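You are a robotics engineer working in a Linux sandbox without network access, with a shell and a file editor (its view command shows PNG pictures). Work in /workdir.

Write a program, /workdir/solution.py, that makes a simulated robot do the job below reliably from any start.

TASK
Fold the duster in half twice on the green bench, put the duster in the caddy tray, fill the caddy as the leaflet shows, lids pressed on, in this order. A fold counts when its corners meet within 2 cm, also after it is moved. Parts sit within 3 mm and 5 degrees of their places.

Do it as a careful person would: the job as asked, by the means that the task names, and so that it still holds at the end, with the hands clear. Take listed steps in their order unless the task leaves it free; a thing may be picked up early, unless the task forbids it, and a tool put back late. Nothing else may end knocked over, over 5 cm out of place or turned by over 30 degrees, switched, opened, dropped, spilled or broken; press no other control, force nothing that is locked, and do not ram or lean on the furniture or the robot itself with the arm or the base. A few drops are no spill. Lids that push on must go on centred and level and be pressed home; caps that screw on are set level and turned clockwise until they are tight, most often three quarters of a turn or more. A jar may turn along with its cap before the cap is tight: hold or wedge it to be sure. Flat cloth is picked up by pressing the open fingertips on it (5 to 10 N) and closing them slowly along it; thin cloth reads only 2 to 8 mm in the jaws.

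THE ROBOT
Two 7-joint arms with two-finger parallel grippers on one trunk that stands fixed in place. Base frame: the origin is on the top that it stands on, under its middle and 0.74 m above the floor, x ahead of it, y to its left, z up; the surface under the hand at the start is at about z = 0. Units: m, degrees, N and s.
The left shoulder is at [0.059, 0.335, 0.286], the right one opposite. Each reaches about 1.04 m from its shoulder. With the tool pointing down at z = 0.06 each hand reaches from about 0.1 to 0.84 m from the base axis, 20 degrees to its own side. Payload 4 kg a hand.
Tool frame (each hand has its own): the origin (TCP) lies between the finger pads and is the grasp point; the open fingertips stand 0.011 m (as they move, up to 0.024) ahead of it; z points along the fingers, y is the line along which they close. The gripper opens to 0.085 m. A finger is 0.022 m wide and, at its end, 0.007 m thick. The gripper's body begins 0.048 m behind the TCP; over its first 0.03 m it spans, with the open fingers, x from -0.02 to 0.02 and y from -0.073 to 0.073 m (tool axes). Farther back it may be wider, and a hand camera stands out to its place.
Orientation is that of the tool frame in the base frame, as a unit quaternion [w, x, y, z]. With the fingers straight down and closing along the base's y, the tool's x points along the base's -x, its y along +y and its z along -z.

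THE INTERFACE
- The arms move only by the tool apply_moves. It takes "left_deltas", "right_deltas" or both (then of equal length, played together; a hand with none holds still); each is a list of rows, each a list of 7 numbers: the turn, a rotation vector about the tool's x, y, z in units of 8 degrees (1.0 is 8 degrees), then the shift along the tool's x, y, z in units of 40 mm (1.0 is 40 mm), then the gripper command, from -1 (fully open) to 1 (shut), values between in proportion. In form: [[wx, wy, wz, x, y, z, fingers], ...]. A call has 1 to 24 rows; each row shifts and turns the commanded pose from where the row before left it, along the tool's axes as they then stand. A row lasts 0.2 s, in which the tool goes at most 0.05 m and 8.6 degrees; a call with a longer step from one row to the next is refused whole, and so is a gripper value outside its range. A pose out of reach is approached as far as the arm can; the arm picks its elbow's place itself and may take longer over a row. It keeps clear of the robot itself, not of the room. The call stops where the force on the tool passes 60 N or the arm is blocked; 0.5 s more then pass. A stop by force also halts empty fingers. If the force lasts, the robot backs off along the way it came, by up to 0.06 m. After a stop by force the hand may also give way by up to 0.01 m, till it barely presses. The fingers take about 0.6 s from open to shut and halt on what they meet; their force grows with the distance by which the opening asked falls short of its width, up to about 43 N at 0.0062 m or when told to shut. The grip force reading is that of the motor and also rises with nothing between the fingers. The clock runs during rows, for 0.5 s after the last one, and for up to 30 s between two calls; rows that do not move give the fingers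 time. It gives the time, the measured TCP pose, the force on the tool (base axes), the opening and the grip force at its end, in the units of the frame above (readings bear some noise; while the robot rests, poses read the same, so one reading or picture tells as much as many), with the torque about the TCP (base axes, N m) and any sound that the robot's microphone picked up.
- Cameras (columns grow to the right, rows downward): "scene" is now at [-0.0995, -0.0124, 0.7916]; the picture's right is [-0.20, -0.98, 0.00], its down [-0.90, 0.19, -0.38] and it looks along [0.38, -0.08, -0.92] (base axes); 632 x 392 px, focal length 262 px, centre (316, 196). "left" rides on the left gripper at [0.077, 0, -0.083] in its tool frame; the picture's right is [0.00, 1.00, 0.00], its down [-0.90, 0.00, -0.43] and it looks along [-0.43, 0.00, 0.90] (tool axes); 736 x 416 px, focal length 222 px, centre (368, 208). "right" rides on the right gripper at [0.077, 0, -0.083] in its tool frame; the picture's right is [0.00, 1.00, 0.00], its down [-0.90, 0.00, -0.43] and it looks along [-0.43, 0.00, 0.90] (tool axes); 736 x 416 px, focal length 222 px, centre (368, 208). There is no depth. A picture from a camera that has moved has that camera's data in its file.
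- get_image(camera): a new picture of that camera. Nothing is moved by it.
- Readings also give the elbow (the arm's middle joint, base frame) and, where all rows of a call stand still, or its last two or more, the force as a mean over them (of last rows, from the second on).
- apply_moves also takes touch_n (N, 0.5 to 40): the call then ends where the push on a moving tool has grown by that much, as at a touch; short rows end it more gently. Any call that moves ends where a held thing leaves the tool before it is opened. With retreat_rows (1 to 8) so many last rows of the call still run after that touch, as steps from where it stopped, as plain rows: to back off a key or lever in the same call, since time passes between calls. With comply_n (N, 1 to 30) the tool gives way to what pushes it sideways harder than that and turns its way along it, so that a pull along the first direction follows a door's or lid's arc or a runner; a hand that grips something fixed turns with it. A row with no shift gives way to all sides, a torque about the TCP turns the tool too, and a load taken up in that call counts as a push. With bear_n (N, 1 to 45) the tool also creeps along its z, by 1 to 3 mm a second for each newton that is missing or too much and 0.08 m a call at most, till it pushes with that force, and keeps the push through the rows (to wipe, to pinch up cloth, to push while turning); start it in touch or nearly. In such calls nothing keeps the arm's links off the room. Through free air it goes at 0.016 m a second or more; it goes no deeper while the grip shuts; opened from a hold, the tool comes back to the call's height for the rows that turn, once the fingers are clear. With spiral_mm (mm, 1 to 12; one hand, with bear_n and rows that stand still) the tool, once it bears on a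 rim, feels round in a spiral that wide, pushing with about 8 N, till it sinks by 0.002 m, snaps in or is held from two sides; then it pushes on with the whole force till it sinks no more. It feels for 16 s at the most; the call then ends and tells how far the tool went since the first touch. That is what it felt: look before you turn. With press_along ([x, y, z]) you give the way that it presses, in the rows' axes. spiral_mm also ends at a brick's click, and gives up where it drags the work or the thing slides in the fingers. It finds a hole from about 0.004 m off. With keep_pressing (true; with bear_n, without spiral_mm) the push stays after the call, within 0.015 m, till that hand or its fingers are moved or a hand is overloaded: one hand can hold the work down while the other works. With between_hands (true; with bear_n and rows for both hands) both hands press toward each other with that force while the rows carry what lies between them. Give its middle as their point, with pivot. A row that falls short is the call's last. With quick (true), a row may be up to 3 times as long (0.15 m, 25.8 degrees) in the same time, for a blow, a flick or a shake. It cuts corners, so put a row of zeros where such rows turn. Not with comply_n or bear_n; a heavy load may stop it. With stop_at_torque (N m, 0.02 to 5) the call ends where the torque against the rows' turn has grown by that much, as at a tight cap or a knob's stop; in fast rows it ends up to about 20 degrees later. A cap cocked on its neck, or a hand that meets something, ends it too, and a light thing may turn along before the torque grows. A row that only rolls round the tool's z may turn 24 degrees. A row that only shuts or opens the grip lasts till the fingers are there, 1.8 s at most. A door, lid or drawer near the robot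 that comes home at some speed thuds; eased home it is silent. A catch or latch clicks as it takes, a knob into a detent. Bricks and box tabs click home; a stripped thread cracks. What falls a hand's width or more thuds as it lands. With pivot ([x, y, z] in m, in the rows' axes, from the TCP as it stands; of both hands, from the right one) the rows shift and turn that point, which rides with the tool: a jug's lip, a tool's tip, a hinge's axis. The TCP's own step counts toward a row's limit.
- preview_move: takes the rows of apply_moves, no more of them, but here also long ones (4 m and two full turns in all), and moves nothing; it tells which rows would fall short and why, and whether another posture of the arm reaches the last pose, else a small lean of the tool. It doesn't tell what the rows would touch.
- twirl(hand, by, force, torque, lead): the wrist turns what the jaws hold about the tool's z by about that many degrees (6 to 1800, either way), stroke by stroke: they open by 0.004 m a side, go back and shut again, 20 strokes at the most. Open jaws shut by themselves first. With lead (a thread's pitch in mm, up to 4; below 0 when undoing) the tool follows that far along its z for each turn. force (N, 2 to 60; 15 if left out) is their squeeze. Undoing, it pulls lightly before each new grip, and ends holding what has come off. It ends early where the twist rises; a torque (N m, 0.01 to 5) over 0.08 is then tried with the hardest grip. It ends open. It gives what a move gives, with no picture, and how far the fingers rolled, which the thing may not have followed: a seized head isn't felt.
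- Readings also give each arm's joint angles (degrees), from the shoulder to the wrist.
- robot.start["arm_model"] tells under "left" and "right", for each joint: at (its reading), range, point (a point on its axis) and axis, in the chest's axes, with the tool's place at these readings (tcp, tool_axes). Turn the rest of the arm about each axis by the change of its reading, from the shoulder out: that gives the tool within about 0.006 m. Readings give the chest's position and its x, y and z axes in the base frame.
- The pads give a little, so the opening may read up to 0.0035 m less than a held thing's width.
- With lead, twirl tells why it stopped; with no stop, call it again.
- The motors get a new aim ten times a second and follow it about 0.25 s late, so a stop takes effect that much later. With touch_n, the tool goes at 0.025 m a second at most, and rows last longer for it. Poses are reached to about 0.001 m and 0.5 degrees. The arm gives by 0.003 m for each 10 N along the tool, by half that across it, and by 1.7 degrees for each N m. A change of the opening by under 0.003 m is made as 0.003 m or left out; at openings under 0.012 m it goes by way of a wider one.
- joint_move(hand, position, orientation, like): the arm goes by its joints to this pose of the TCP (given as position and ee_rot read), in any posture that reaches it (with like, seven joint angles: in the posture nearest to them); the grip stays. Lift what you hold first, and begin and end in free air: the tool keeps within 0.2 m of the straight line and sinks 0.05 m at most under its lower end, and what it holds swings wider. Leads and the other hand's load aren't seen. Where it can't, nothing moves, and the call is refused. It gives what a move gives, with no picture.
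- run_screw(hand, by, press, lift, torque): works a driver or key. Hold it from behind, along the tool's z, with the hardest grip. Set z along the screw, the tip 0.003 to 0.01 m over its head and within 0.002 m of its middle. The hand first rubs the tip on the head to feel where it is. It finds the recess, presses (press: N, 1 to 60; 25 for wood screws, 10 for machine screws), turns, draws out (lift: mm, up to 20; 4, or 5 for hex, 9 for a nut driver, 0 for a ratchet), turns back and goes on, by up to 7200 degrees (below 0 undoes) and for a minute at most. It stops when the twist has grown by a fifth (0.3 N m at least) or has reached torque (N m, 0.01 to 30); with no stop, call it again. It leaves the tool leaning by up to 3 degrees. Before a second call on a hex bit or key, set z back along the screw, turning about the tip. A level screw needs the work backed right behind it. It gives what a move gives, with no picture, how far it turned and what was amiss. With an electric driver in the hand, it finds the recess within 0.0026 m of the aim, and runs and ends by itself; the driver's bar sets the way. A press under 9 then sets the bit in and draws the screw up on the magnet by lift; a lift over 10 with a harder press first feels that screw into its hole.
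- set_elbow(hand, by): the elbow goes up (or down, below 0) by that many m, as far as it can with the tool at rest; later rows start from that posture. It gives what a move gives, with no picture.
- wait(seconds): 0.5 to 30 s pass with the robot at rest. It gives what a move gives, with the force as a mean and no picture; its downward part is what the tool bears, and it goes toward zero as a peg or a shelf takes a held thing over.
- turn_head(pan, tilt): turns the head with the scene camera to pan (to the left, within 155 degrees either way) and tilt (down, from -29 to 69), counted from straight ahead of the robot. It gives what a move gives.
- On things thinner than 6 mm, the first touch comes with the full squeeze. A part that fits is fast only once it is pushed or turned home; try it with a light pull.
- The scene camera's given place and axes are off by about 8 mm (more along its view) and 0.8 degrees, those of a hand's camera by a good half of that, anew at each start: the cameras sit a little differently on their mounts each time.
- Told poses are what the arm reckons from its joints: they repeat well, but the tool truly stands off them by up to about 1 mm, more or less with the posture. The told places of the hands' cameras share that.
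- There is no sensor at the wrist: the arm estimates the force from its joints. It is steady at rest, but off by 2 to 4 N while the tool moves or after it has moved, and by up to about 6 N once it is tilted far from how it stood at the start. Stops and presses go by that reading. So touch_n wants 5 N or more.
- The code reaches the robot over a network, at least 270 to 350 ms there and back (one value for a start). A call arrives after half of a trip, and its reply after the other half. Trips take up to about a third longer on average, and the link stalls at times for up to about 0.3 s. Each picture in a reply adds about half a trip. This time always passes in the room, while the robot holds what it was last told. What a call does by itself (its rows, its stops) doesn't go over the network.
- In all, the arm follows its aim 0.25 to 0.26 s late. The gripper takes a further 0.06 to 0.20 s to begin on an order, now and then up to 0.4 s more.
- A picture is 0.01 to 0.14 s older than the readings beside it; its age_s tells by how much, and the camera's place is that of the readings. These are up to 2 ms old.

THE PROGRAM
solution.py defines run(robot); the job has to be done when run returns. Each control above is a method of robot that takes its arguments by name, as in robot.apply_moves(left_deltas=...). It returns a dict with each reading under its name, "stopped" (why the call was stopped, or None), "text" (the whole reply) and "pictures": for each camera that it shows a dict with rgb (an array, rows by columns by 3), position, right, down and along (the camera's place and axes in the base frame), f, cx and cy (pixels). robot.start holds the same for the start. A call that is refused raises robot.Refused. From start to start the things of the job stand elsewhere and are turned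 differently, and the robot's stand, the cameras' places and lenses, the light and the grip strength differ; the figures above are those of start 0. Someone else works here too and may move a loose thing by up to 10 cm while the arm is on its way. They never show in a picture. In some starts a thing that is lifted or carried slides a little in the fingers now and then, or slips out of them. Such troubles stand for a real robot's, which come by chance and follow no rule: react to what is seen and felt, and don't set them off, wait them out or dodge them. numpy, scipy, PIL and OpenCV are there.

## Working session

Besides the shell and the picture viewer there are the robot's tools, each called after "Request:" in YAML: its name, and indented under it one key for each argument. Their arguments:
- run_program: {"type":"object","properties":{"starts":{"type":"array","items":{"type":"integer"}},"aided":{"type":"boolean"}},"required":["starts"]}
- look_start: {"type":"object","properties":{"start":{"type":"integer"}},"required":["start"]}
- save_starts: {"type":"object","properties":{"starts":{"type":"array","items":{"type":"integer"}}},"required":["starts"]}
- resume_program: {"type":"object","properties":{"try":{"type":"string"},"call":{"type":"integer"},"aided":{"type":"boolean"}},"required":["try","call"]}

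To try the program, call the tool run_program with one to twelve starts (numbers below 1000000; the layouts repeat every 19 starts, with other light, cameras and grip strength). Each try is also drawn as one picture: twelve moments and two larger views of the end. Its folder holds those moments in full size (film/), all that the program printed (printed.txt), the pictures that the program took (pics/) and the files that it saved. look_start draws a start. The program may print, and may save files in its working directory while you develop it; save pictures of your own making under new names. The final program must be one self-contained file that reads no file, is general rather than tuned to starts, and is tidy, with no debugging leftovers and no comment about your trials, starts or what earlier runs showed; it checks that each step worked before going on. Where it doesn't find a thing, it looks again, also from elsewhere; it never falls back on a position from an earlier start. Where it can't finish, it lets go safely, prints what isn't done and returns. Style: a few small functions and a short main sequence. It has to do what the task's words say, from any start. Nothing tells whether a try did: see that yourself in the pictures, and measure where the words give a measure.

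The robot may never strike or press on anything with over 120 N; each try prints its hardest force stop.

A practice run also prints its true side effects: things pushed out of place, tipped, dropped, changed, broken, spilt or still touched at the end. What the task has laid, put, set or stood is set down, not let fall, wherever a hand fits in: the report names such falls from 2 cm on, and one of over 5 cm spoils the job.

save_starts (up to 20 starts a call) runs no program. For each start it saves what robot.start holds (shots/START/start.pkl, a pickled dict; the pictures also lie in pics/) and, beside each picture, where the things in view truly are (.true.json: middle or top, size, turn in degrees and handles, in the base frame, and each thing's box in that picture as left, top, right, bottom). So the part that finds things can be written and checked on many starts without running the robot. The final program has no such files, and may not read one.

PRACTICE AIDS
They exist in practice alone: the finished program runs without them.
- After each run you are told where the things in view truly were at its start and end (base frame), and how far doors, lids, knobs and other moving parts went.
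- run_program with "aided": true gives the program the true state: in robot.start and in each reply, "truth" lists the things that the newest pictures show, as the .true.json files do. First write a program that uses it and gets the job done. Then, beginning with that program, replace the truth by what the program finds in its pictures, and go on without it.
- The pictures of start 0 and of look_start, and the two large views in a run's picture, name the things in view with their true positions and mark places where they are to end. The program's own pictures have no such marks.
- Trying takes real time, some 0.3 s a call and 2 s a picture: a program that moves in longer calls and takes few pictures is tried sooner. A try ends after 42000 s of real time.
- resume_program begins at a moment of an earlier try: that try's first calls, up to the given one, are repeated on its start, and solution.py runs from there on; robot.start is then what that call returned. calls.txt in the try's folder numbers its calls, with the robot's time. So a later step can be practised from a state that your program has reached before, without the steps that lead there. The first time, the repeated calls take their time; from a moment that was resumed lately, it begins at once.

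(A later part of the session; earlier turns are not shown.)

```bash
cd /workdir && cat dev/build.sh dev/off.py dev/devlib.py dev/why.py dev/exp_base.py dev/exp6.py dev/truth_tab.py dev/rec.py dev/t_parts.py dev/t_any.py
```

```text
#!/bin/bash
cd /workdir; cat $(ls src/*.py | grep -v 99_) dev/devlib.py "$@" > solution.py; python3 -m py_compile solution.py
# offline stand-in for the robot: kinematics only
import pickle,glob,sys,numpy as np
sys.path.insert(0,'/workdir/dev')
def load_src(*extra):
    src=''.join(open(f).read() for f in sorted(glob.glob('/workdir/src/*.py')))+open('/workdir/dev/devlib.py').read()+''.join(open(f).read() for f in extra)
    import types
    m=types.ModuleType('__main__'); ns=m.__dict__; exec(compile(src,'/tmp/all.py','exec'),ns); open('/tmp/all.py','w').write(src); return ns
class Fake:
    class Refused(Exception): pass
    def __init__(s,ns,start):
        s.ns=ns; s.start=pickle.load(open(f'/workdir/shots/{start}/start.pkl','rb')); s.st=dict(s.start); s.t=0; s.n=0
        s.arms={h:ns['Arm'](s.start['arm_model'][h],s.start['chest position']) for h in ('left','right')}
        s.q={h:np.radians(s.start[h+'_joint angles']) for h in s.arms}; s.rig=None; s.verbose=True
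    def reply(s):
        st=dict(s.st); st['stopped']=None; s.n+=1
        for h,a in s.arms.items():
            T=a.forward(s.q[h][None])[0][0]; x,y,z,w=s.ns['Rotation'].from_matrix(T[:3,:3]).as_quat()
            st[h+'_position']=T[:3,3].tolist(); st[h+'_ee_rot']=[w,x,y,z]; st[h+'_joint angles']=np.degrees(s.q[h]).round(1).tolist()
        st['time_s']=round(s.t,1); s.st=st; return st
    def apply_moves(s,left_deltas=None,right_deltas=None,**kw):
        R=s.ns['Rotation']; rows={h:r for h,r in (('left',left_deltas),('right',right_deltas)) if r}
        T={h:s.arms[h].forward(s.q[h][None])[0][0] for h in rows}; n=len(next(iter(rows.values()))); worst={h:[1,99,True] for h in rows}; stop=None
        for i in range(n):
            for h in rows:
                r=np.array(rows[h][i]); assert np.linalg.norm(r[:3])*8<=8.6 and np.linalg.norm(r[3:6])*.04<=.05,r
                T[h]=T[h]@s.ns['pose'](r[3:6]*.04,R.from_rotvec(r[:3]*8,degrees=True).as_matrix())
                q,ok=s.arms[h].solve(T[h],s.q[h][None],12); s.q[h]=q[0]; worst[h][2]&=bool(ok[0]); s.st[h+'_grip_width']=(1-r[6])/2*.085
            s.t+=.2
            if s.rig:
                old=s.rig.state; s.rig.state=s.reply(); s.n-=1
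                for h in rows:
                    worst[h][0]=min(worst[h][0],s.rig.clearance(h,s.q[h][None])[0]); worst[h][1]=min(worst[h][1],s.arms[h].slack(s.q[h]))
                s.rig.state=old
            if 'touch_n' in kw and min(t[2,3] for t in T.values())<.026: stop='as much as was asked'; break
        s.t+=.9
        for h,w in worst.items():
            if s.verbose and (w[0]<-.003 or w[1]<0 or not w[2]): print('   !! call',s.n+1,h,'clear',round(w[0],3),'slack',round(w[1],1),'reached',w[2],np.degrees(s.q[h]).round(),T[h][:3,3].round(3))
        r=s.reply(); r['stopped']=stop; return r
    def joint_move(s,hand,position,orientation,like):
        s.t+=np.abs(np.degrees(s.q[hand])-like).max()/22+.9; s.q[hand]=np.radians(like); return s.reply()
    def wait(s,seconds): s.t+=seconds; return s.reply()
    def turn_head(s,**k): return s.reply()
import pickle, time, sys
_T0=time.time()
_LOG=open('log.txt','w') if __name__!='__main__' else sys.stdout
def log(*a):
    print(f'[{time.time()-_T0:5.0f}]',*[np.round(x,4).tolist() if isinstance(x,(np.ndarray,np.floating,float)) else x for x in a],file=_LOG,flush=True)
class Spy:
    def __init__(s,robot):
        s._r=robot; s.start=robot.start; s.Refused=robot.Refused; s.n=0; s.truth=robot.start.get('truth'); s.f=open('calls.pkl','wb'); s.t=0
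        pickle.dump(('start',{},{k:v for k,v in robot.start.items() if k!='pictures'}),s.f)
    def __getattr__(s,n):
        def f(**kw):
            s.n+=1
            r=getattr(s._r,n)(**kw)
            s.t=r.get('time_s',s.t)
            if 'truth' in r and r['pictures']: s.truth=r['truth']
            d={k:v for k,v in r.items() if k!='pictures'}; d['cams']={c:{k:v for k,v in p.items() if k!='rgb'} for c,p in r['pictures'].items()}
            pickle.dump((n,kw,d),s.f); s.f.flush()
            if r.get('stopped') and 'as much' not in r['stopped']: log('  call',s.n,r['stopped'])
            for k,v in r.items():
                if 'sound' in k or 'heard' in k or 'out of reach' in k: log('  call',s.n,k,v)
            return r
        return f
def true_things(rig,name):
    T=rig.robot.truth; T=T['things'] if isinstance(T,dict) else T
    return [t for t in T if t['name']==name]
def true_duster(rig,cam='scene',tag=''):
    rig.robot.get_image(camera=cam); t=true_things(rig,'duster')
    if t:
        C=np.array(t[0]['own_corners']); log(tag,'call',rig.robot.n,'t',rig.robot.t,'duster',t[0]['own_corners'],t[0]['lies_open'],t[0]['top_z']); return C
def info(rig,h,tag=''):
    L=rig.state; log(tag,h,'call',rig.robot.n,'t',L['time_s'],'p',L[h+'_position'],'F',L[h+'_wrist_force'],'w',L[h+'_grip_width'],'g',L[h+'_gripper_force'],'J',L[h+'_joint angles'])
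def why(rig,hand,frames):
    arm=rig.arms[hand]
    for k,f in enumerate(frames):
        q=arm.postures(f)
        if not len(q): log('  frame',k,'no IK'); continue
        centres,radii=rig.body(hand,q); other=HANDS[hand=='left']
        o,orad=rig.body(other,rig.joints(other)[None])
        room=(room_distance(centres,rig.caddy[:3,3])-radii); 
        D=norm(centres[:,:,None]-o[0][None,None])-radii[None,:,None]-orad[None,None]
        i=np.argmax(np.minimum(rig.clearance(hand,q),arm.slack(q)/300))
        a,b=np.unravel_index(D[i].argmin(),D[i].shape)
        log('  frame',k,f[:3,3],'n',len(q),'clear',rig.clearance(hand,q)[i],'slack',arm.slack(q)[i],'room',room[i].min(),int(room[i].argmin()),'other',D[i].min(),int(a),int(b),centres[i,a],o[0,b],np.degrees(q[i]).round())
_travel=Rig.travel
def _tr(self,hand,*frames,**k):
    try: return _travel(self,hand,*frames,**k)
    except Trouble:
        why(self,hand,frames); raise
Rig.travel=_tr
def why_trace(rig,h,rows,alone):
    arm=rig.arms[h]; q=arm.postures(rows[0])
    if not len(q): return log('  ',h,'no IK at start')
    alive=np.ones(len(q),bool)
    for k,f in enumerate(rows):
        m,reached=arm.solve(f,q,6); cl=rig.clearance(h,m,alone); sl=arm.slack(m); jump=np.abs(m-q).max(1)
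        ok=alive&reached&(cl>-.002)&(sl>0)&(jump<.45)
        if not ok.any():
            i=np.flatnonzero(alive)[np.argmax(np.minimum(cl,sl/300)[alive])]; c,r=rig.body(h,m[i][None]); room=room_distance(c[0],rig.caddy[:3,3])-r
            return log('  ',h,'dies at row',k,'of',len(rows),f[:3,3],'alive',alive.sum(),'reached',reached[i],'clear',cl[i],'room',room.min(),int(room.argmin()),'slack',sl[i],'jump',jump[i],np.degrees(m[i]).round())
        alive,q=ok,m
    log('  ',h,'ok',alive.sum())
_pp=Rig.paired_postures
def _ppw(self,paths):
    r=_pp(self,paths)
    if not r:
        for h,rows in zip(HANDS,rough_rows(*(paths[h] for h in HANDS))): why_trace(self,h,rows,True)
    return r
Rig.paired_postures=_ppw
def tip(point,R): return pose(np.array(point)-R[:,2]*.0245,R)
def near_yaw(yaw,ref): return ref+(yaw-ref+90)%180-90
def tips_of(rig,hands=HANDS): return {h:apply(rig.tool(h),(0,0,.0245)) for h in hands}
def tips2(rig): return np.array(list(tips_of(rig).values()))
def st(rig,tips,yaws,leans,square=False):
    F,bad=rig.stance(tips,yaws,leans,square)
    if bad>.008: log('  stance short',bad,{h:np.round(p,3).tolist() for h,p in tips.items()})
    return F
def pinch(rig,points,yaws,leans,opening=.035,bear=8,then=()):
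    rig.jaws({h:opening for h in points})
    low=st(rig,{h:level(p,.003) for h,p in points.items()},yaws,leans,True)
    low={h:shifted(f,Z*.011*abs(f[2,0])) for h,f in low.items()}
    F=[st(rig,*w) for w in then]
    rig.line_up({h:[shifted(low[h],Z*.05),low[h],*[f[h] for f in F]] for h in points})
    rig.glide({h:[low[h]] for h in points},.08)
    g0=1-2*opening/.085
    rows=np.c_[np.zeros((13,6)),[g0,g0,g0,g0,*np.linspace(g0,1,8),1]]
    for h in points: rig.opening[h]=0
    rig.play({h:rows for h in points},bear_n=bear)
    log('pinched call',rig.robot.n,[(h,rig.width(h),round(float(angle_between(rig.tool(h)[:3,2],-Z)))) for h in points])
def carry(rig,ways,speed=.12):
    F=[st(rig,*w) for w in ways]
    rig.glide({h:[f[h] for f in F] for h in F[0]},speed)
def release(rig,hands,w=.03,sweep={}):
    rig.jaws({h:w for h in hands},4)
    rig.glide({h:[shifted(rig.tool(h),sweep.get(h,Z*.01)),shifted(rig.tool(h),Z*.03+sweep.get(h,0)*1.2),shifted(rig.tool(h),Z*.06+sweep.get(h,0))] for h in hands},.07)
def overview(rig,c,tag,p=None):
    rig.jaws({'left':.085})
    rig.travel('right',pose([c[0]-.0,c[1]+.03,.2],downward(-120,0)))
    rig.travel('left',pose([.44,c[1]+.45,.24],downward(200,-15)))
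    return true_duster(rig,'left',tag)
def pair(l,r,lean=10,twist=0):
    b=bearing(l-r); return {'left':l,'right':r},{'left':b+180+twist,'right':b+180-twist},{'left':min(lean,15),'right':-lean}
STARTS={0: [0.4246, 0.1769, 0.2967], 1: [0.4418, 0.1262, 0.2593], 2: [0.4563, 0.056, 0.2677], 3: [0.4394, 0.1358, 0.2863], 4: [0.4511, 0.089, 0.2742], 5: [0.4522, 0.0832, 0.3067], 6: [0.3758, 0.0249, 0.2672], 7: [0.4154, 0.1979, 0.2984], 8: [0.3738, 0.0318, 0.3255], 9: [0.4453, 0.1134, 0.2506], 10: [0.5443, 0.2646, 0.2614], 11: [0.4461, 0.1124, 0.2299], 12: [0.5435, 0.009, 0.3041], 13: [0.4335, 0.1531, 0.2801], 14: [0.5361, 0.0898, 0.2304], 15: [0.3685, 0.0771, 0.3325], 16: [0.4225, 0.181, 0.3017], 17: [0.4461, 0.1124, 0.2301], 18: [0.5351, 0.0937, 0.2929]}
def which(rig): return min(STARTS,key=lambda s:norm(np.subtract(STARTS[s],rig.robot.start['left_position'])))
def run(robot):
    rig=Rig(Spy(robot)); c=np.array(true_things(rig,'care caddy')[0]['centre']); rig.board=rig.caddy=pose(level(c))
    if hasattr(robot,'rig'): robot.rig=rig
    try: cloth(rig,c)
    except Trouble as e: log('TROUBLE',e); print('TROUBLE',e)
def cloth(rig,c):
    c=level(c)
    rig.robot.get_image(camera='scene')
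    def view(h,x,y,z,yaw,lean):
        rig.travel(h,pose(c+[x,y,z],downward(yaw,lean))); look(rig,h); log(h,x,y,yaw,'call',rig.robot.n,'t',rig.robot.t,np.degrees(rig.joints(h)).round())
    rig.glide({h:[pose(level(rig.tool(h)[:3,3],.24),downward())] for h in HANDS})
    view('left',-.02,.5,.2,0,-15)
    view('right',-.0,-.08,.17,0,-10)
    L=true_things(rig,'caddy leaflet')
    if L:
        p=np.array(L[0]['centre'])-c; view('right',p[0]-.15,min(p[1],.05),.17,0,45)
    view('right',-.11,-.25,.2,0,-12)
    view('right',-.10,.02,.17,-90,-15)
    view('right',-.08,-.10,.18,-180,0)
    view('right',-.05,-.34,.18,-90,-15)
    view('left',-.0,.15,.17,0,-10)
    view('left',-.05,.08,.17,270,-15)
    view('left',-.07,.15,.17,180,-15)
    view('left',.0,.45,.24,200,-15)
import json,pickle,numpy as np
def truth(s):
    out=[];seen=set()
    for c in ['scene','left','right']:
        for t in json.load(open(f'shots/{s}/pics/000_{c}.true.json'))['things']:
            key=(t['name'],str(t.get('centre')))
            if key in seen: continue
            seen.add(key); out.append(t)
    return out
if __name__=='__main__':
  for nm in ['care caddy','caddy leaflet','duster','small oil bottle','small cleaner bottle','small cream bottle','polish tin','polish lid','shine brush','polish knob']:
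    print(nm)
    for s in range(19):
        T=truth(s)
        c=[t for t in T if t['name']=='care caddy'][0]['centre']
        L=[t for t in T if t['name']==nm]
        if nm=='duster':
            t=L[0]; print(' ',s,t['centre'],'rel',np.round(np.array(t['centre'])-c,3)[:2],t['top_z'],t['lies_open'],t['own_corners'])
        else: print(' ',s,' | '.join(f"{t['centre']} y{t['yaw']:.0f} t{t['tilt']}" for t in L))
# recorded pictures of a run, as Picture objects
import sys,glob,json,pickle,cv2,numpy as np; sys.path.insert(0,'/workdir/dev')
from off import load_src
from mont import mont
def calls(run):
    f=open(run+'/calls.pkl','rb'); out=[]
    try:
        while True: out.append(pickle.load(f))
    except (EOFError,pickle.UnpicklingError): return out
class Stub:
    def __init__(s,start): s.start=start
class Rec:
    def __init__(s,ns,run):
        s.ns=ns; s.run=run; s.calls=calls(run); st=s.calls[0][2]; s.rig=ns['Rig'](Stub(st)); s.shots=[]; files=sorted(f for f in glob.glob(run+'/pics/*.png') if '/000_' not in f); k=0; state=st; s.truth={}
        for i,(n,kw,d) in enumerate(s.calls):
            if 'left_position' in d: state=d
            t=d.get('truth') or []; t=t['things'] if isinstance(t,dict) else t
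            for x in t:
                if 'centre' in x: s.truth.setdefault((x['name'],tuple(x['centre'])),x)
            if n=='get_image': s.shots.append(dict(cam=kw['camera'],file=files[k],state=state,meta=d['cams'][kw['camera']],truth=t,call=i)); k+=1
    def pic(s,i):
        x=s.shots[i]; s.rig.state=x['state']; return s.ns['picture_of'](s.rig,x['cam'],dict(x['meta'],rgb=cv2.imread(x['file'])[:,:,::-1]))
    def pics(s,cam): return [s.pic(i) for i,x in enumerate(s.shots) if x['cam']==cam]
    def true(s,name): return [t for t in s.truth.values() if t['name']==name]
def bgr(p,scale=1):
    im=np.clip(p.rgb[:,:,::-1]*170,0,255).astype(np.uint8)
    return cv2.resize(im,None,fx=scale,fy=scale,interpolation=cv2.INTER_CUBIC) if scale!=1 else im.copy()
def dots(im,px,col,scale=1,r=1):
    for u,v in (np.asarray(px).reshape(-1,2)+.5)*scale-.5:
        if -50<u<9000 and -50<v<9000: cv2.circle(im,(int(round(u*4)),int(round(v*4))),r*4,col,-1,cv2.LINE_AA if r>1 else 8,2)
def draw(ns,im,p,shape,frame,col=(255,0,255),scale=1,r=1):
    e=shape.edges(ns['apply'](np.linalg.inv(frame),p.camera[:3,3]))[0]; dots(im,p.project(ns['apply'](frame,e)),col,scale,r)
PAL={'green':(60,120,60),'grey':(170,170,170),'wood':(70,130,190),'amber':(0,140,255),'yellow':(0,255,255),'blue':(255,80,0),'cream':(230,255,255),'red':(0,0,255),'brown':(30,50,110),'black':(0,0,0),'metal':(255,200,200),'gold':(0,200,200)}
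def classes(ns,p): 
    im=(np.einsum('chw,ck->hwk',p.chances,np.array([PAL.get(c,(0,0,0)) for c in ns['COLOURS']],np.float32))+(1-p.chance(*[c for c in ns['COLOURS'] if c in PAL]))[...,None]*[255,0,255]).clip(0,255).astype(np.uint8); return im
def calibrated(ns,s,run=None,hands=('right',)):
    r=Rec(ns,run or f'runs/013_start{s}'); rig=r.rig; rig.caddy=ns['find_station']([r.pic(0)]); r.rough=rig.caddy; out={}
    for h in hands:
        I=[i for i,x in enumerate(r.shots) if x['cam']==h]
        if not run: I=I[:1]+I[2:] if h=='right' else I[1:4]
        P=[];T=[]
        for i in I: P.append(r.pic(i)); T.append(rig.tool(h))
        ns['calibrate'](rig,h,P,T,.02 if h=='right' else .002); out[h]=P
    return r,out
import sys,time; sys.path.insert(0,'/workdir/dev')
from rec import *
ns=load_src(); globals().update({k:v for k,v in ns.items() if k[:2]!='__'})
def truth_of(r,part,m):
    T=[t for t in r.truth.values() if t['name'].split()[-1]==part.name.split()[-1] and t['name'].split()[0] in('small','polish','shine') and ('bottle' not in part.name or part.name in t['name'])]
    return min(T,key=lambda t:norm(m-t['centre']))
keep={}
for s in map(int,sys.argv[1:]):
    r,P=calibrated(ns,s); P=P['right']; parts=leaflet_parts(); t=time.time(); found=find_parts(r.rig,parts,P); o=[]
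    for part in parts:
        if part.frame is None: o.append(f'{part.name} MISSING {max([q for p,f,q in found if p is part]+[0]):.2f}'); continue
        m=part.middle(part.frame); T=truth_of(r,part,m); q=[q for p,f,q in found if f is part.frame][0]
        riv=max([q2 for p,f,q2 in found if (p is part and (norm(p.middle(f)-m)>.01 or angle_between(f[:3,2],part.frame[:3,2])>15)) or (p is not part and norm(p.middle(f)-m)<.027)]+[0])
        o.append(f"{part.name.replace(' bottle','')} {norm(m-T['centre'])*1000:.1f}/{angle_between(part.frame[:3,2],Z)-T['tilt']:.0f}° q{q*100:.0f}|{riv*100:.0f}")
    print(s,round(time.time()-t),'s;','; '.join(o)); keep[s]=[p.frame for p in parts]
pickle.dump(keep,open('/tmp/frames.pkl','wb'))
import sys; sys.path.insert(0,'/workdir/dev')
from off import *; from truth_tab import truth
Fake.get_image=lambda s,camera:{'pictures':{}}
for s in map(int,sys.argv[2:]):
    ns=load_src('/workdir/dev/why.py','/workdir/dev/exp_base.py',sys.argv[1]); f=Fake(ns,s); T=truth(s); f.start['truth']=T
    ns['look']=lambda *a:None; ns['info']=lambda *a:None
    print('start',s); ns['run'](f); print('  t',f.t,f.n)
```

```bash
cd /workdir && cat dev/exp5.py; ls runs shots shots/0; python3 -c "
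import json
d=json.load(open('shots/0/pics/'+sorted(__import__('os').listdir('shots/0/pics'))[0])) if False else None
"; ls shots/0/pics; head -c 2500 shots/0/pics/*scene.true.json
```

```text
VAR={0:('bis',.035,.014),1:('edge',.04,.010),5:('bis',.03,.011),9:('edge',.035,.012),2:('bis',.035,.014),3:('edge',.04,.010)}
def cloth(rig,c):
    rig.var=VAR.get(which(rig),VAR[0]); log(rig.var)
    spread(rig,c); fold1(rig,c); fold2(rig,c)
def grips(rig,A,B,side):
    kind,op,ins=rig.var; e=unit(level(A-B)); d=turn(Z,90*side)@e
    if kind=='bis': return np.array([A+unit(d-e)*ins,B+unit(d+e)*ins]),45*side,op,e,d
    return np.array([A-e*.012+d*ins,B+e*.012+d*ins]),0,op,e,d
def spread(rig,c):
    Ym=c[1]+.48
    rig.glide({h:[pose(level(rig.tool(h)[:3,3],.2),downward())] for h in HANDS})
    C=true_duster(rig); m=np.array(true_things(rig,'duster')[0]['centre'])
    b=unit(level(m-C[3])); yaw=near_yaw(bearing(b)-90,215)
    pinch(rig,{'left':C[3]+b*.014},{'left':yaw},{'left':0},.035)
    carry(rig,[({'left':p},{'left':yaw},{'left':0}) for p in (level(C[3],.03),np.array([.56,c[1]+.35,.05]),np.array([.62,c[1]+.35,.02]))])
    release(rig,['left'])
    C=overview(rig,c,'pulled')
    e=unit(level(C[1]-C[0])); b=bearing(e); d=unit(level(C[3]-C[0])); e1=turn(Z,90)@d
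    half=.135
    def both(x,y,z,b,lean,half=half,tw=0): return pair(np.array([x,y,z])+half*heading(b),np.array([x,y,z])-half*heading(b),lean,tw)
    m=(C[0]+C[1])/2; h0=norm(level(C[0]-C[1]))/2-.012
    up=[both(m[0],m[1],.04,b,10,h0,-35),both(.47,Ym-.02,.17,(b+95)/2,25,(h0+half)/2,-15),both(.56,Ym,.33,95,35),both(.62,Ym+.013,.32,95,35)]
    down=[both(x,Ym+(x-.47)*.087,z,95,l,half,tw) for x,z,l,tw in ((.62,.28,35,0),(.59,.24,35,0),(.47,.11,25,-15),(.33,.01,10,-45))]
    pinch(rig,*pair(C[1]+unit(d-e1)*.015,C[0]+unit(d+e1)*.015,5,-45),then=up+down)
    true_duster(rig,'left','pinched'); look(rig,'right')
    carry(rig,up)
    true_duster(rig,'scene','hang')
    carry(rig,down)
    true_duster(rig,'left','laid'); look(rig,'right')
    release(rig,HANDS,.03,{'left':heading(140)*.03,'right':heading(230)*.03})
def report(rig,tag,C,idx,e,d):
    B=np.array([e,d,Z])*1000; log('  REL',tag,*[(B@(C[i]-t)).round() for i,t in zip(idx,tips2(rig))])
def fold1(rig,c):
    C=overview(rig,c,'flat')
    if true_things(rig,'duster')[0]['lies_open']<.85: raise Trouble('not flat')
    o=np.argsort(C[:,1]); rt=sorted(o[:2],key=lambda i:-C[i,0]); lf=sorted(o[2:],key=lambda i:-C[i,0])
    P,tw,op,e,d=grips(rig,*C[rt],1)
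    pinch(rig,*pair(*P,5,tw),op,then=[pair(*(P+Z*.15),5),pair(*(P+d*.16+Z*.01),5,-tw)])
    C=true_duster(rig,'left','pinched'); look(rig,'right'); report(rig,'pinched',C,rt,e,d)
    P=tips2(rig)
    carry(rig,[pair(*(P*[1,1,0]+d*a+Z*z),5,tw*t) for a,z,t in ((0,.02,1),(-.01,.08,.5),(-.01,.15,0))],.08)
    C=true_duster(rig,'left','raised'); look(rig,'right'); P=tips2(rig); report(rig,'raised',C,rt,e,d)
    e=unit(level(C[lf[0]]-C[lf[1]])); d=turn(Z,90)@e
    Q=np.array([C[lf[0]]-e*.012-d*.022,C[lf[1]]+e*.012-d*.022])
    carry(rig,[pair(*((P+(Q-P)*a)*[1,1,0]+Z*z),5,-tw*a) for a,z in ((.3,.125),(.6,.085),(.85,.04),(1,.008))],.06)
    C=true_duster(rig,'left','over'); look(rig,'right'); report(rig,'over',C,rt,e,d); T=tips2(rig)
    k=tw/45
    release(rig,HANDS,.025,{'left':unit(d+e*k)*.035,'right':unit(d-e*k)*.035})
    rig.pairs=rt,lf; rig.T=T,e,d
def fold2(rig,c):
    C=overview(rig,c,'fold1'); rt,lf=rig.pairs; T,e,d=rig.T; B=np.array([e,d,Z])*1000
    log('  REL released',*((C[rt]-T*[1,1,0])@B.T).round(),'GAPS',*((C[rt]-C[lf])@B.T).round())
    d=unit(level(C[lf[0]]-C[lf[1]])); e=turn(Z,90)@d
    B,A=(C[rt]+C[lf])/2
    P,tw,op,e,d=grips(rig,A,A-e*.145,-1)
    pinch(rig,*pair(*P,15,tw),op,then=[pair(*(P+d*.14+Z*.1),15),pair(*(P+d*.265+Z*.015),15,-tw)])
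    C=true_duster(rig,'left','pinched2'); look(rig,'right')
    P=tips2(rig); Q=np.array([B-e*.012-d*.022,B-e*.133-d*.022])
    carry(rig,[pair(*((P+(Q-P)*a)*[1,1,0]+Z*z),15,tw*(1-2*a)) for a,z in ((.03,.02),(.25,.08),(.5,.105),(.75,.08),(.92,.04),(1,.014))],.08)
    true_duster(rig,'left','over2'); look(rig,'right'); log('tips',*tips2(rig))
    k=-tw/45
    release(rig,HANDS,.025,{'left':unit(d+e*k)*.035,'right':unit(d-e*k)*.035})
    C=overview(rig,c,'fold2'); log('GAP',norm(C[:,None]-C).max())
runs:
002_start0
003_start0
004_start0
005_start0
005_start1
005_start16
005_start5
006_start0
007_start2
008_start0
008_start1
008_start5
009_start0
009_start1
009_start5
010_start0
010_start1
010_start5
010_start9
011_start5
012_start0
012_start1
012_start2
012_start3
012_start5
012_start9
013_start0
013_start1
013_start10
013_start13
013_start15
013_start16
013_start3
013_start5
013_start6
013_start8

shots:
0
1
10
11
12
13
14
15
16
17
18
2
3
4
5
6
7
8
9

shots/0:
pics
start.pkl
000_left.json
000_left.png
000_left.true.json
000_right.json
000_right.png
000_right.true.json
000_scene.json
000_scene.png
000_scene.true.json
{"time_s": 0.0, "things": [{"name": "duster", "centre": [0.365, 0.42, 0.017], "corners": [[0.29, 0.347, 0.012], [0.409, 0.327, 0.001], [0.47, 0.46, 0.011], [0.268, 0.432, 0.014]], "top_z": 0.056, "own_corners": [[0.29, 0.347, 0.012], [0.268, 0.432, 0.014], [0.429, 0.43, 0.001], [0.409, 0.327, 0.001]], "lies_open": 0.25, "box": [134, 158, 191, 211]}, {"name": "green bench", "top": [0.375, -0.085, 0.0], "size": [1.21, 0.83], "yaw": 90.0}, {"name": "caddy tray", "top": [0.415, -0.028, 0.018], "size": [0.19, 0.184], "yaw": 90.0}, {"name": "small oil bottle", "centre": [0.147, -0.386, 0.015], "size": [0.03, 0.03, 0.082], "yaw": -90.0, "tilt": 90, "foot_top_z": [-0.002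, 0.032], "box": [405, 187, 415, 202]}, {"name": "small cleaner bottle", "centre": [0.269, -0.431, 0.015], "size": [0.03, 0.03, 0.082], "yaw": 180.0, "tilt": 90, "foot_top_z": [-0.002, 0.032], "box": [401, 161, 427, 172]}, {"name": "small cream bottle", "centre": [0.278, -0.203, 0.053], "size": [0.03, 0.03, 0.082], "yaw": 119.0, "tilt": 0, "foot_top_z": [0.012, 0.094], "box": [344, 160, 355, 179]}, {"name": "polish tin", "centre": [0.195, 0.052, 0.022], "size": [0.05, 0.05, 0.027], "yaw": -177.0, "tilt": 24, "foot_top_z": [-0.001, 0.045], "box": [268, 202, 285, 219]}, {"name": "polish tin", "centre": [0.272, -0.048, 0.026], "size": [0.05, 0.05, 0.027], "yaw": 83.0, "tilt": 0, "foot_top_z": [0.012, 0.039], "box": [296, 174, 311, 191]}, {"name": "shine brush", "centre": [0.187, -0.301, 0.023], "size": [0.08, 0.028, 0.031], "yaw": 127.0, "tilt": 15, "foot_top_z": [-0.001, 0.047], "box": [374, 181, 397, 204]}, {"name": "polish knob", "centre": [0.357, -0.447, 0.014], "size": [0.03, 0.03, 0.046], "yaw": -37.0, "tilt": 97, "foot_top_z": [-0.006, 0.033], "box": [402, 140, 418, 149]}, {"name": "polish lid", "centre": [0.466, -0.357, 0.017], "size": [0.055, 0.055, 0.01], "yaw": 21.0, "tilt": 0, "foot_top_z": [0.012, 0.022], "box": [370, 116, 385, 130]}, {"name": "polish lid", "centre": [0.201, -0.122, 0.016], "size": [0.055, 0.055, 0.01], "yaw": -10.0, "tilt": 24, "foot_top_z": [-0.002, 0.033], "box": [321, 191, 339, 208]}, {"name": "care caddy", "centre": [0.415, -0.107, 0.026], "size": [0.36, 0.196, 0.028], "yaw": -90.0, "tilt": 0, "foot_top_z": [0.012, 0.04], "box": [258, 114, 370, 179]}, {"name": "caddy board", "centre": [0.365, -0.155, 0.006], "size": [0.47, 0.32, 0.012], "yaw": -90.0, "tilt": 0, "foot_top_z": [0.0, 0.012], "box": [258, 110, 408, 208]}, {"name": "caddy leaflet",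 "centre": [0.664, -0.06
```

View /workdir/start0/pics/000_scene.png

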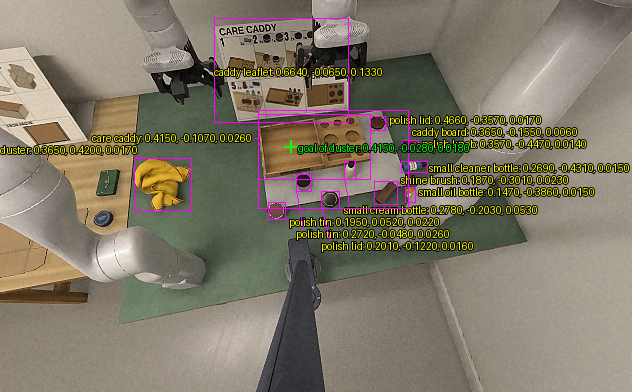

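```bash
cd /workdir && python3 dev/t_parts.py 0 3 5 6 8 10 13 15 16; python3 dev/truth_tab.py | sed -n '61,200p' | cut -c1-110
```

```text
0 8 s; brown tin 1.9/1° q32|20; black tin 1.1/1° q33|14; brown lid 2.5/3° q56|43; black lid 0.8/-2° q49|34; oil 2.6/3° q54|23; cleaner 1.1/3° q63|29; cream 0.8/0° q48|24; brush 0.8/2° q52|33; knob 1.2/-2° q67|12
3 9 s; brown tin 0.6/1° q43|19; black tin 0.0/1° q38|14; brown lid 1.2/3° q60|21; black lid 0.8/3° q54|18; oil 1.4/2° q64|14; cleaner 0.5/1° q64|29; cream 1.3/0° q56|22; brush 1.1/3° q47|23; knob 1.9/0° q58|15
5 8 s; brown tin 0.8/2° q34|21; black tin 0.8/2° q33|20; brown lid 1.3/2° q45|38; black lid 1.1/2° q45|36; oil 0.6/0° q33|8; cleaner 0.9/2° q61|24; cream 0.6/2° q66|32; brush 2.1/2° q51|24; knob 0.8/-3° q62|16
6 7 s; brown tin 0.7/2° q34|22; black tin 0.7/1° q35|15; brown lid 2.1/3° q60|44; black lid 2.1/-1° q51|33; oil 1.1/1° q47|30; cleaner 2.4/1° q53|15; cream 1.5/0° q56|14; brush 0.9/-4° q51|33; knob 2.7/0° q51|21
8 7 s; brown tin 0.8/1° q48|15; black tin 0.5/1° q42|15; brown lid 1.3/3° q58|44; black lid 1.0/3° q56|43; oil 0.9/1° q44|9; cleaner 0.9/1° q52|39; cream 0.3/1° q63|19; brush 1.0/-2° q54|37; knob 1.8/0° q59|23
10 8 s; brown tin 0.6/1° q38|18; black tin 0.6/1° q39|21; brown lid 1.1/-3° q53|40; black lid 0.9/3° q56|44; oil 1.5/1° q69|14; cleaner 1.0/1° q62|25; cream 0.7/0° q62|17; brush 1.6/2° q49|34; knob 1.4/1° q59|18
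13 8 s; brown tin 1.1/1° q44|17; black tin 0.5/1° q34|21; brown lid 0.6/3° q53|43; black lid 0.2/2° q47|37; oil 1.5/1° q48|8; cleaner 1.3/1° q56|10; cream 1.3/3° q53|16; brush 1.6/2° q50|33; knob 1.5/-3° q61|17
15 9 s; brown tin 1.2/1° q37|22; black tin 0.5/2° q37|15; brown lid 1.6/-3° q43|33; black lid 1.2/3° q51|35; oil 0.8/2° q56|11; cleaner 0.4/1° q59|13; cream 0.3/0° q55|26; brush 2.6/1° q47|35; knob 0.6/-4° q60|27
16 8 s; brown tin 0.7/-0° q32|27; black tin 1.0/0° q36|25; brown lid 2.0/3° q63|46; black lid 1.9/3° q57|43; oil 0.7/0° q41|9; cleaner 0.6/2° q68|34; cream 0.6/0° q63|9; brush 0.8/0° q52|28; knob 1.3/-2° q66|15
small oil bottle
  0 [0.147, -0.386, 0.015] y-90 t90
  1 [0.414, -0.489, 0.015] y2 t90
  2 [0.335, -0.545, 0.015] y-1 t90
  3 [0.47, -0.489, 0.015] y2 t90
  4 [0.364, -0.49, 0.015] y2 t90
  5 [0.269, -0.388, 0.053] y101 t0
  6 
  7 [0.386, -0.407, 0.041] y-50 t0
  8 [0.452, -0.418, 0.053] y-179 t0
  9 [0.375, -0.395, 0.053] y-90 t0
  10 [0.475, -0.448, 0.015] y-1 t90
  11 [0.445, -0.493, 0.015] y-1 t90
  12 [0.221, -0.546, 0.015] y180 t90
  13 [0.475, -0.372, 0.053] y134 t0
  14 [0.413, -0.546, 0.015] y0 t90
  15 [0.379, -0.531, 0.015] y0 t90
  16 [0.309, -0.325, 0.053] y101 t0
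  17 [0.415, -0.406, 0.053] y-74 t0
  18 [0.391, -0.481, 0.015] y0 t90
small cleaner bottle
  0 [0.269, -0.431, 0.015] y180 t90
  1 [0.264, -0.383, 0.053] y-104 t0
  2 [0.305, -0.423, 0.053] y77 t0
  3 [0.212, -0.481, 0.015] y0 t90
  4 [0.482, -0.374, 0.053] y83 t0
  5 [0.571, -0.509, 0.015] y-112 t90
  6 [0.213, -0.439, 0.053] y-131 t0
  7 [0.522, -0.345, 0.053] y-94 t0
  8 [0.504, -0.44, 0.053] y-78 t0
  9 [0.304, -0.398, 0.053] y67 t0
  10 [0.471, -0.32, 0.053] y-169 t0
  11 [0.375, -0.374, 0.053] y85 t0
  12 [0.499, -0.549, 0.015] y-180 t90
  13 [0.365, -0.335, 0.053] y68 t0
  14 [0.236, -0.42, 0.053] y-17 t0
  15 [0.29, -0.478, 0.053] y20 t0
  16 [0.486, -0.442, 0.015] y-179 t90
  17 [0.536, -0.395, 0.015] y-93 t90
  18 [0.509, -0.429, 0.053] y-2 t0
small cream bottle
  0 [0.278, -0.203, 0.053] y119 t0
  1 [0.31, -0.395, 0.053] y-90 t0
  2 [0.383, -0.432, 0.053] y-52 t0
  3 [0.443, -0.368, 0.053] y72 t0
  4 [0.434, -0.481, 0.015] y-1 t90
  5 [0.47, -0.549, 0.015] y-179 t90
  6 [0.378, -0.417, 0.053] y-77 t0
  7 [0.328, -0.431, 0.015] y0 t90
  8 [0.315, -0.532, 0.015] y-176 t90
  9 [0.253, -0.502, 0.015] y0 t90
  10 [0.401, -0.351, 0.053] y106 t0
  11 [0.338, -0.421, 0.053] y-10 t0
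  12 [0.346, -0.538, 0.015] y178 t90
  13 [0.164, -0.337, 0.015] y89 t90
  14 [0.351, -0.425, 0.053] y-45 t0
  15 [0.436, -0.457, 0.053] y-20 t0
  16 [0.36, -0.345, 0.053] y-90 t0
  17 [0.281, -0.487, 0.015] y-6 t90
  18 [0.413, -0.37, 0.053] y23 t0
polish tin
  0 [0.195, 0.052, 0.022] y-177 t24 | [0.272, -0.048, 0.026] y83 t0
  1 [0.184, 0.043, 0.021] y-31 t22 | [0.175, -0.051, 0.026] y-46 t0
  2 [0.213, -0.021, 0.026] y-177 t0 | [0.192, -0.111, 0.021] y115 t21
  3 [0.2, -0.01, 0.026] y-90 t0 | [0.171, -0.096, 0.026] y12 t0
  4 [0.222, 0.009, 0.026] y-70 t0 | [0.329, -0.39, 0.026] y-174 t0
  5 [0.208, -0.05, 0.026] y-23 t0 | [0.192, -0.128, 0.021] y-96 t21
  6 [0.216, -0.031, 0.026] y-171 t0 | [0.275, -0.105, 0.026] y-167 t0
  7 [0.231, 0.093, 0.021] y-31 t22 | [0.213, -0.015, 0.026] y-40 t0
  8 [0.256, -0.041, 0.026] y-117 t0 | [0.25, -0.145, 0.026] y-90 t0
  9 [0.163, 0.011, 0.026] y-155 t0 | [0.192, -0.105, 0.026] y150 t0
  10 [0.228, 0.046, 0.026] y33 t0 | [0.195, -0.053, 0.022] y-79 t24
  11 [0.2, -0.01, 0.026] y-90 t0 | [0.2, -0.095, 0.026] y-90 t0
  12 [0.25, -0.06, 0.026] y-90 t0 | [0.25, -0.145, 0.026] y-90 t0
  13 [0.271, 0.028, 0.026] y-87 t0 | [0.195, 0.014, 0.022] y-17 t24
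  14 [0.24, -0.041, 0.026] y76 t0 | [0.248, -0.127, 0.026] y31 t0
  15 [0.234, -0.023, 0.026] y66 t0 | [0.25, -0.145, 0.026] y-90 t0
  16 [0.196, 0.053, 0.023] y125 t27 | [0.25, -0.045, 0.026] y-90 t0
  17 [0.149, 0.041, 0.022] y-87 t22 | [0.157, -0.11, 0.026] y176 t0
  18 [0.219, -0.016, 0.026] y172 t0 | [0.211, -0.095, 0.026] y57 t0
polish lid
  0 [0.466, -0.357, 0.017] y21 t0 | [0.201, -0.122, 0.016] y-10 t24
  1 [0.192, -0.315, 0.017] y-172 t0 | [0.178, -0.169, 0.017] y-65 t0
  2 [0.26, -0.311, 0.017] y-22 t0 | [0.225, -0.192, 0.017] y-95 t0
  3 [0.2, -0.267, 0.017] y90 t0 | [0.166, -0.17, 0.017] y173 t0
  4 [0.21, -0.311, 0.017] y163 t0 | [0.25, -0.181, 0.017] y90 t0
  5 [0.228, -0.31, 0.017] y36 t0 | [0.25, -0.231, 0.017] y90 t0
  6 [0.24, -0.338, 0.017] y67 t0 | [0.2, -0.24, 0.015] y103 t23
  7 [0.25, -0.217, 0.017] y90 t0 | [0.25, -0.131, 0.017] y90 t0
  8 [0.221, -0.317, 0.017] y-162 t0 | [0.214, -0.237, 0.017] y175 t0
  9 [0.2, -0.267, 0.017] y90 t0 | [0.2, -0.181, 0.017] y90 t0
  10 [0.199, -0.215, 0.015] y-52 t22 | [0.208, -0.129, 0.017] y-83 t0
  11 [0.188, -0.288, 0.017] y-101 t0 | [0.171, -0.174, 0.017] y169 t0
  12 [0.218, -0.314, 0.017] y170 t0 | [0.219, -0.219, 0.017] y100 t0
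  13 [0.25, -0.217, 0.017] y90 t0 | [0.215, -0.116, 0.017] y-87 t0
  14 [0.217, -0.323, 0.017] y165 t0 | [0.261, -0.221, 0.017] y140 t0
  15 [0.192, -0.311, 0.013] y-6 t18 | [0.25, -0.218, 0.017] y-4 t0
  16 [0.25, -0.217, 0.017] y90 t0 | [0.226, -0.139, 0.017] y-116 t0
  17 [0.2, -0.267, 0.017] y90 t0 | [0.2, -0.181, 0.017] y90 t0
  18 [0.25, -0.267, 0.017] y90 t0 | [0.207, -0.188, 0.017] y166 t0
shine brush
  0 [0.187, -0.301, 0.023] y127 t15
  1 [0.185, -0.407, 0.028] y-102 t0
  2 [0.234, -0.507, 0.023] y149 t16
  3 [0.178, -0.351, 0.028] y-77 t0
  4 [0.206, -0.412, 0.028] y162 t0
  5 [0.194, -0.45, 0.025] y162 t15
  6 [0.443, -0.52, 0.014] y6 t87
  7 [0.209, -0.311, 0.028] y47 t0
  8 [0.165, -0.433, 0.014] y77 t87
  9 [0.139, -0.432, 0.024] y-153 t13
  10 [0.222, -0.296, 0.028] y14 t0
  11 [0.157, -0.412, 0.028] y84 t0
  12 [0.237, -0.427, 0.028] y-90 t0
  13 [0.276, -0.332, 0.028] y4 t0
  14 
  15 [0.19, -0.52, 0.014] y147 t87
  16 [0.206, -0.399, 0.025] y26 t23
  17 [0.206, -0.333, 0.028] y171 t0
  18 [0.2, -0.347, 0.027] y-177 t18
polish knob
  0 [0.357, -0.447, 0.014] y-37 t97
  1 [0.26, -0.432, 0.035] y76 t0
  2 [0.413, -0.547, 0.014] y-157 t97
  3 [0.381, -0.396, 0.035] y-117 t0
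  4 [0.495, -0.502, 0.014] y0 t97
  5 [0.315, -0.553, 0.014] y-170 t97
  6 [0.312, -0.48, 0.035] y154 t0
  7 [0.218, -0.386, 0.035] y-31 t0
  8 [0.373, -0.43, 0.035] y89 t0
  9 [0.451, -0.387, 0.035] y124 t0
  10 [0.265, -0.365, 0.035] y45 t0
  11 [0.271, -0.419, 0.035] y89 t0
  12 [0.409, -0.53, 0.014] y6 t97
  13 [0.318, -0.459, 0.014] y170 t97
  14 [0.283, -0.546, 0.014] y8 t97
  15 [0.138, -0.385, 0.014] y-101 t97
  16 [0.363, -0.438, 0.014] y-10 t97
  17 [0.235, -0.421, 0.035] y-57 t0
  18 [0.297, -0.395, 0.035] y-90 t0
```

```bash
cd /workdir && cat > dev/t_plan.py <<'EOF'
import sys,time,pickle; sys.path.insert(0,'/workdir/dev')
from off import *; from truth_tab import truth
ns=load_src(); globals().update({k:v for k,v in ns.items() if k[:2]!='__'})
FR=pickle.load(open('/tmp/frames.pkl','rb'))
for s in map(int,sys.argv[1:]):
    f=Fake(ns,s); rig=Rig(f); f.rig=rig; c=level([t for t in truth(s) if t['name']=='care caddy'][0]['centre']); rig.board=rig.caddy=pose(c)
    rig.travel('left',pose(c+[-.02,.5,.2],downward(0,-15))); rig.travel('right',pose(c+[-.05,-.34,.18],downward(-90,-15)))
    rig.parts=leaflet_parts()
    for p,F in zip(rig.parts,FR[s]):
        if angle_between(F[:3,2],Z)<7: F=rested(rig,p,p.middle(F)[None],Rotation.from_euler('Z',[[bearing(F[:3,0])]],degrees=True))[0]
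        p.frame=F
    print('start',s); t0=f.t
    for p in rig.parts:
        for k in range(4):
            t=time.time(); tilt=angle_between(p.frame[:3,2],Z); F=p.frame
            try: move,path=plan_move(rig,p)
            except Trouble as e: print('  ',p.name,'FAIL',e,p.middle(F).round(3),round(tilt)); break
            dt=time.time()-t; t1=f.t
            rig.opening['right']=move.opening; rig.jaws({'right':move.opening}); p.frame=None
            try: rig.travel('right',*path); t2=f.t; rig.glide({'right':[*path[1:],backed(path[-1])]})
            except Trouble as e: print('   travel',e); t2=t1
            p.frame=move.goal
            print(f"   {p.name:14s} {dt:4.1f}s tilt {tilt:3.0f}->{angle_between(move.goal[:3,2],Z):3.0f} home {move.homeward:d} pitch {angle_between(path[1][:3,2],-Z):3.0f}->{angle_between(path[-1][:3,2],-Z):3.0f} yaw {bearing(-path[1][:3,0]):4.0f}->{bearing(-path[-1][:3,0]):4.0f} top {path[2][2,3]:.3f} to {(move.goal[:3,3]-c).round(2)} travel {t2-t1:.0f}")
            if move.homeward: break
    print('  total',round(f.t-t0))
EOF
python3 dev/t_plan.py 0 6
```

```text
start 0
   brown tin FAIL no way to take the brown tin [0.193 0.053 0.023] 25
   black tin       1.0s tilt   0->  0 home 1 pitch   0->  0 yaw -149->-150 top 0.090 to [ 0.   -0.14  0.02] travel 5
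   brown lid FAIL no way to take the brown lid [ 0.466 -0.355  0.017] 0
   black lid FAIL no way to take the black lid [ 0.201 -0.121  0.016] 22
   oil bottle FAIL no way to take the oil bottle [ 0.148 -0.386  0.017] 93
   cleaner bottle FAIL no way to take the cleaner bottle [ 0.27  -0.43   0.016] 93
   cream bottle    0.7s tilt   0->  0 home 1 pitch   0->  0 yaw -179-> 180 top 0.120 to [ 0.07 -0.15  0.02] travel 3
   brush FAIL no way to take the brush [ 0.187 -0.301  0.024] 17
   knob            1.9s tilt  95-> 90 home 0 pitch   5->  0 yaw   91->  90 top 0.041 to [-0.06 -0.32  0.01] travel 6
   knob            0.7s tilt  90->  0 home 0 pitch  30-> 60 yaw   90->  90 top 0.075 to [-0.06 -0.34  0.  ] travel 4
   knob            1.4s tilt   0->  0 home 1 pitch   0->  0 yaw   90->  90 top 0.075 to [-0.07 -0.15  0.02] travel 4
  total 44
start 6
   brown tin       1.0s tilt   0->  0 home 1 pitch   0->  0 yaw   -9->   0 top 0.090 to [ 0.   -0.06  0.02] travel 6
   black tin       1.1s tilt   0->  0 home 1 pitch   0->  0 yaw  -12->  -0 top 0.105 to [ 0.   -0.14  0.02] travel 4
   brown lid FAIL no way to take the brown lid [ 0.239 -0.337  0.017] 0
   black lid FAIL no way to take the black lid [ 0.199 -0.24   0.017] 22
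   oil bottle FAIL no way to take the oil bottle [ 0.217 -0.53   0.015] 91
   cleaner bottle FAIL no way to take the cleaner bottle [ 0.211 -0.437  0.053] 0
   cream bottle    0.6s tilt   0->  0 home 1 pitch   0->  0 yaw  -21-> -30 top 0.120 to [ 0.07 -0.15  0.02] travel 3
   brush FAIL no way to take the brush [ 0.443 -0.519  0.014] 83
   knob            1.4s tilt   0->  0 home 1 pitch   0->  0 yaw  -61-> -60 top 0.090 to [-0.07 -0.15  0.02] travel 4
  total 34
```

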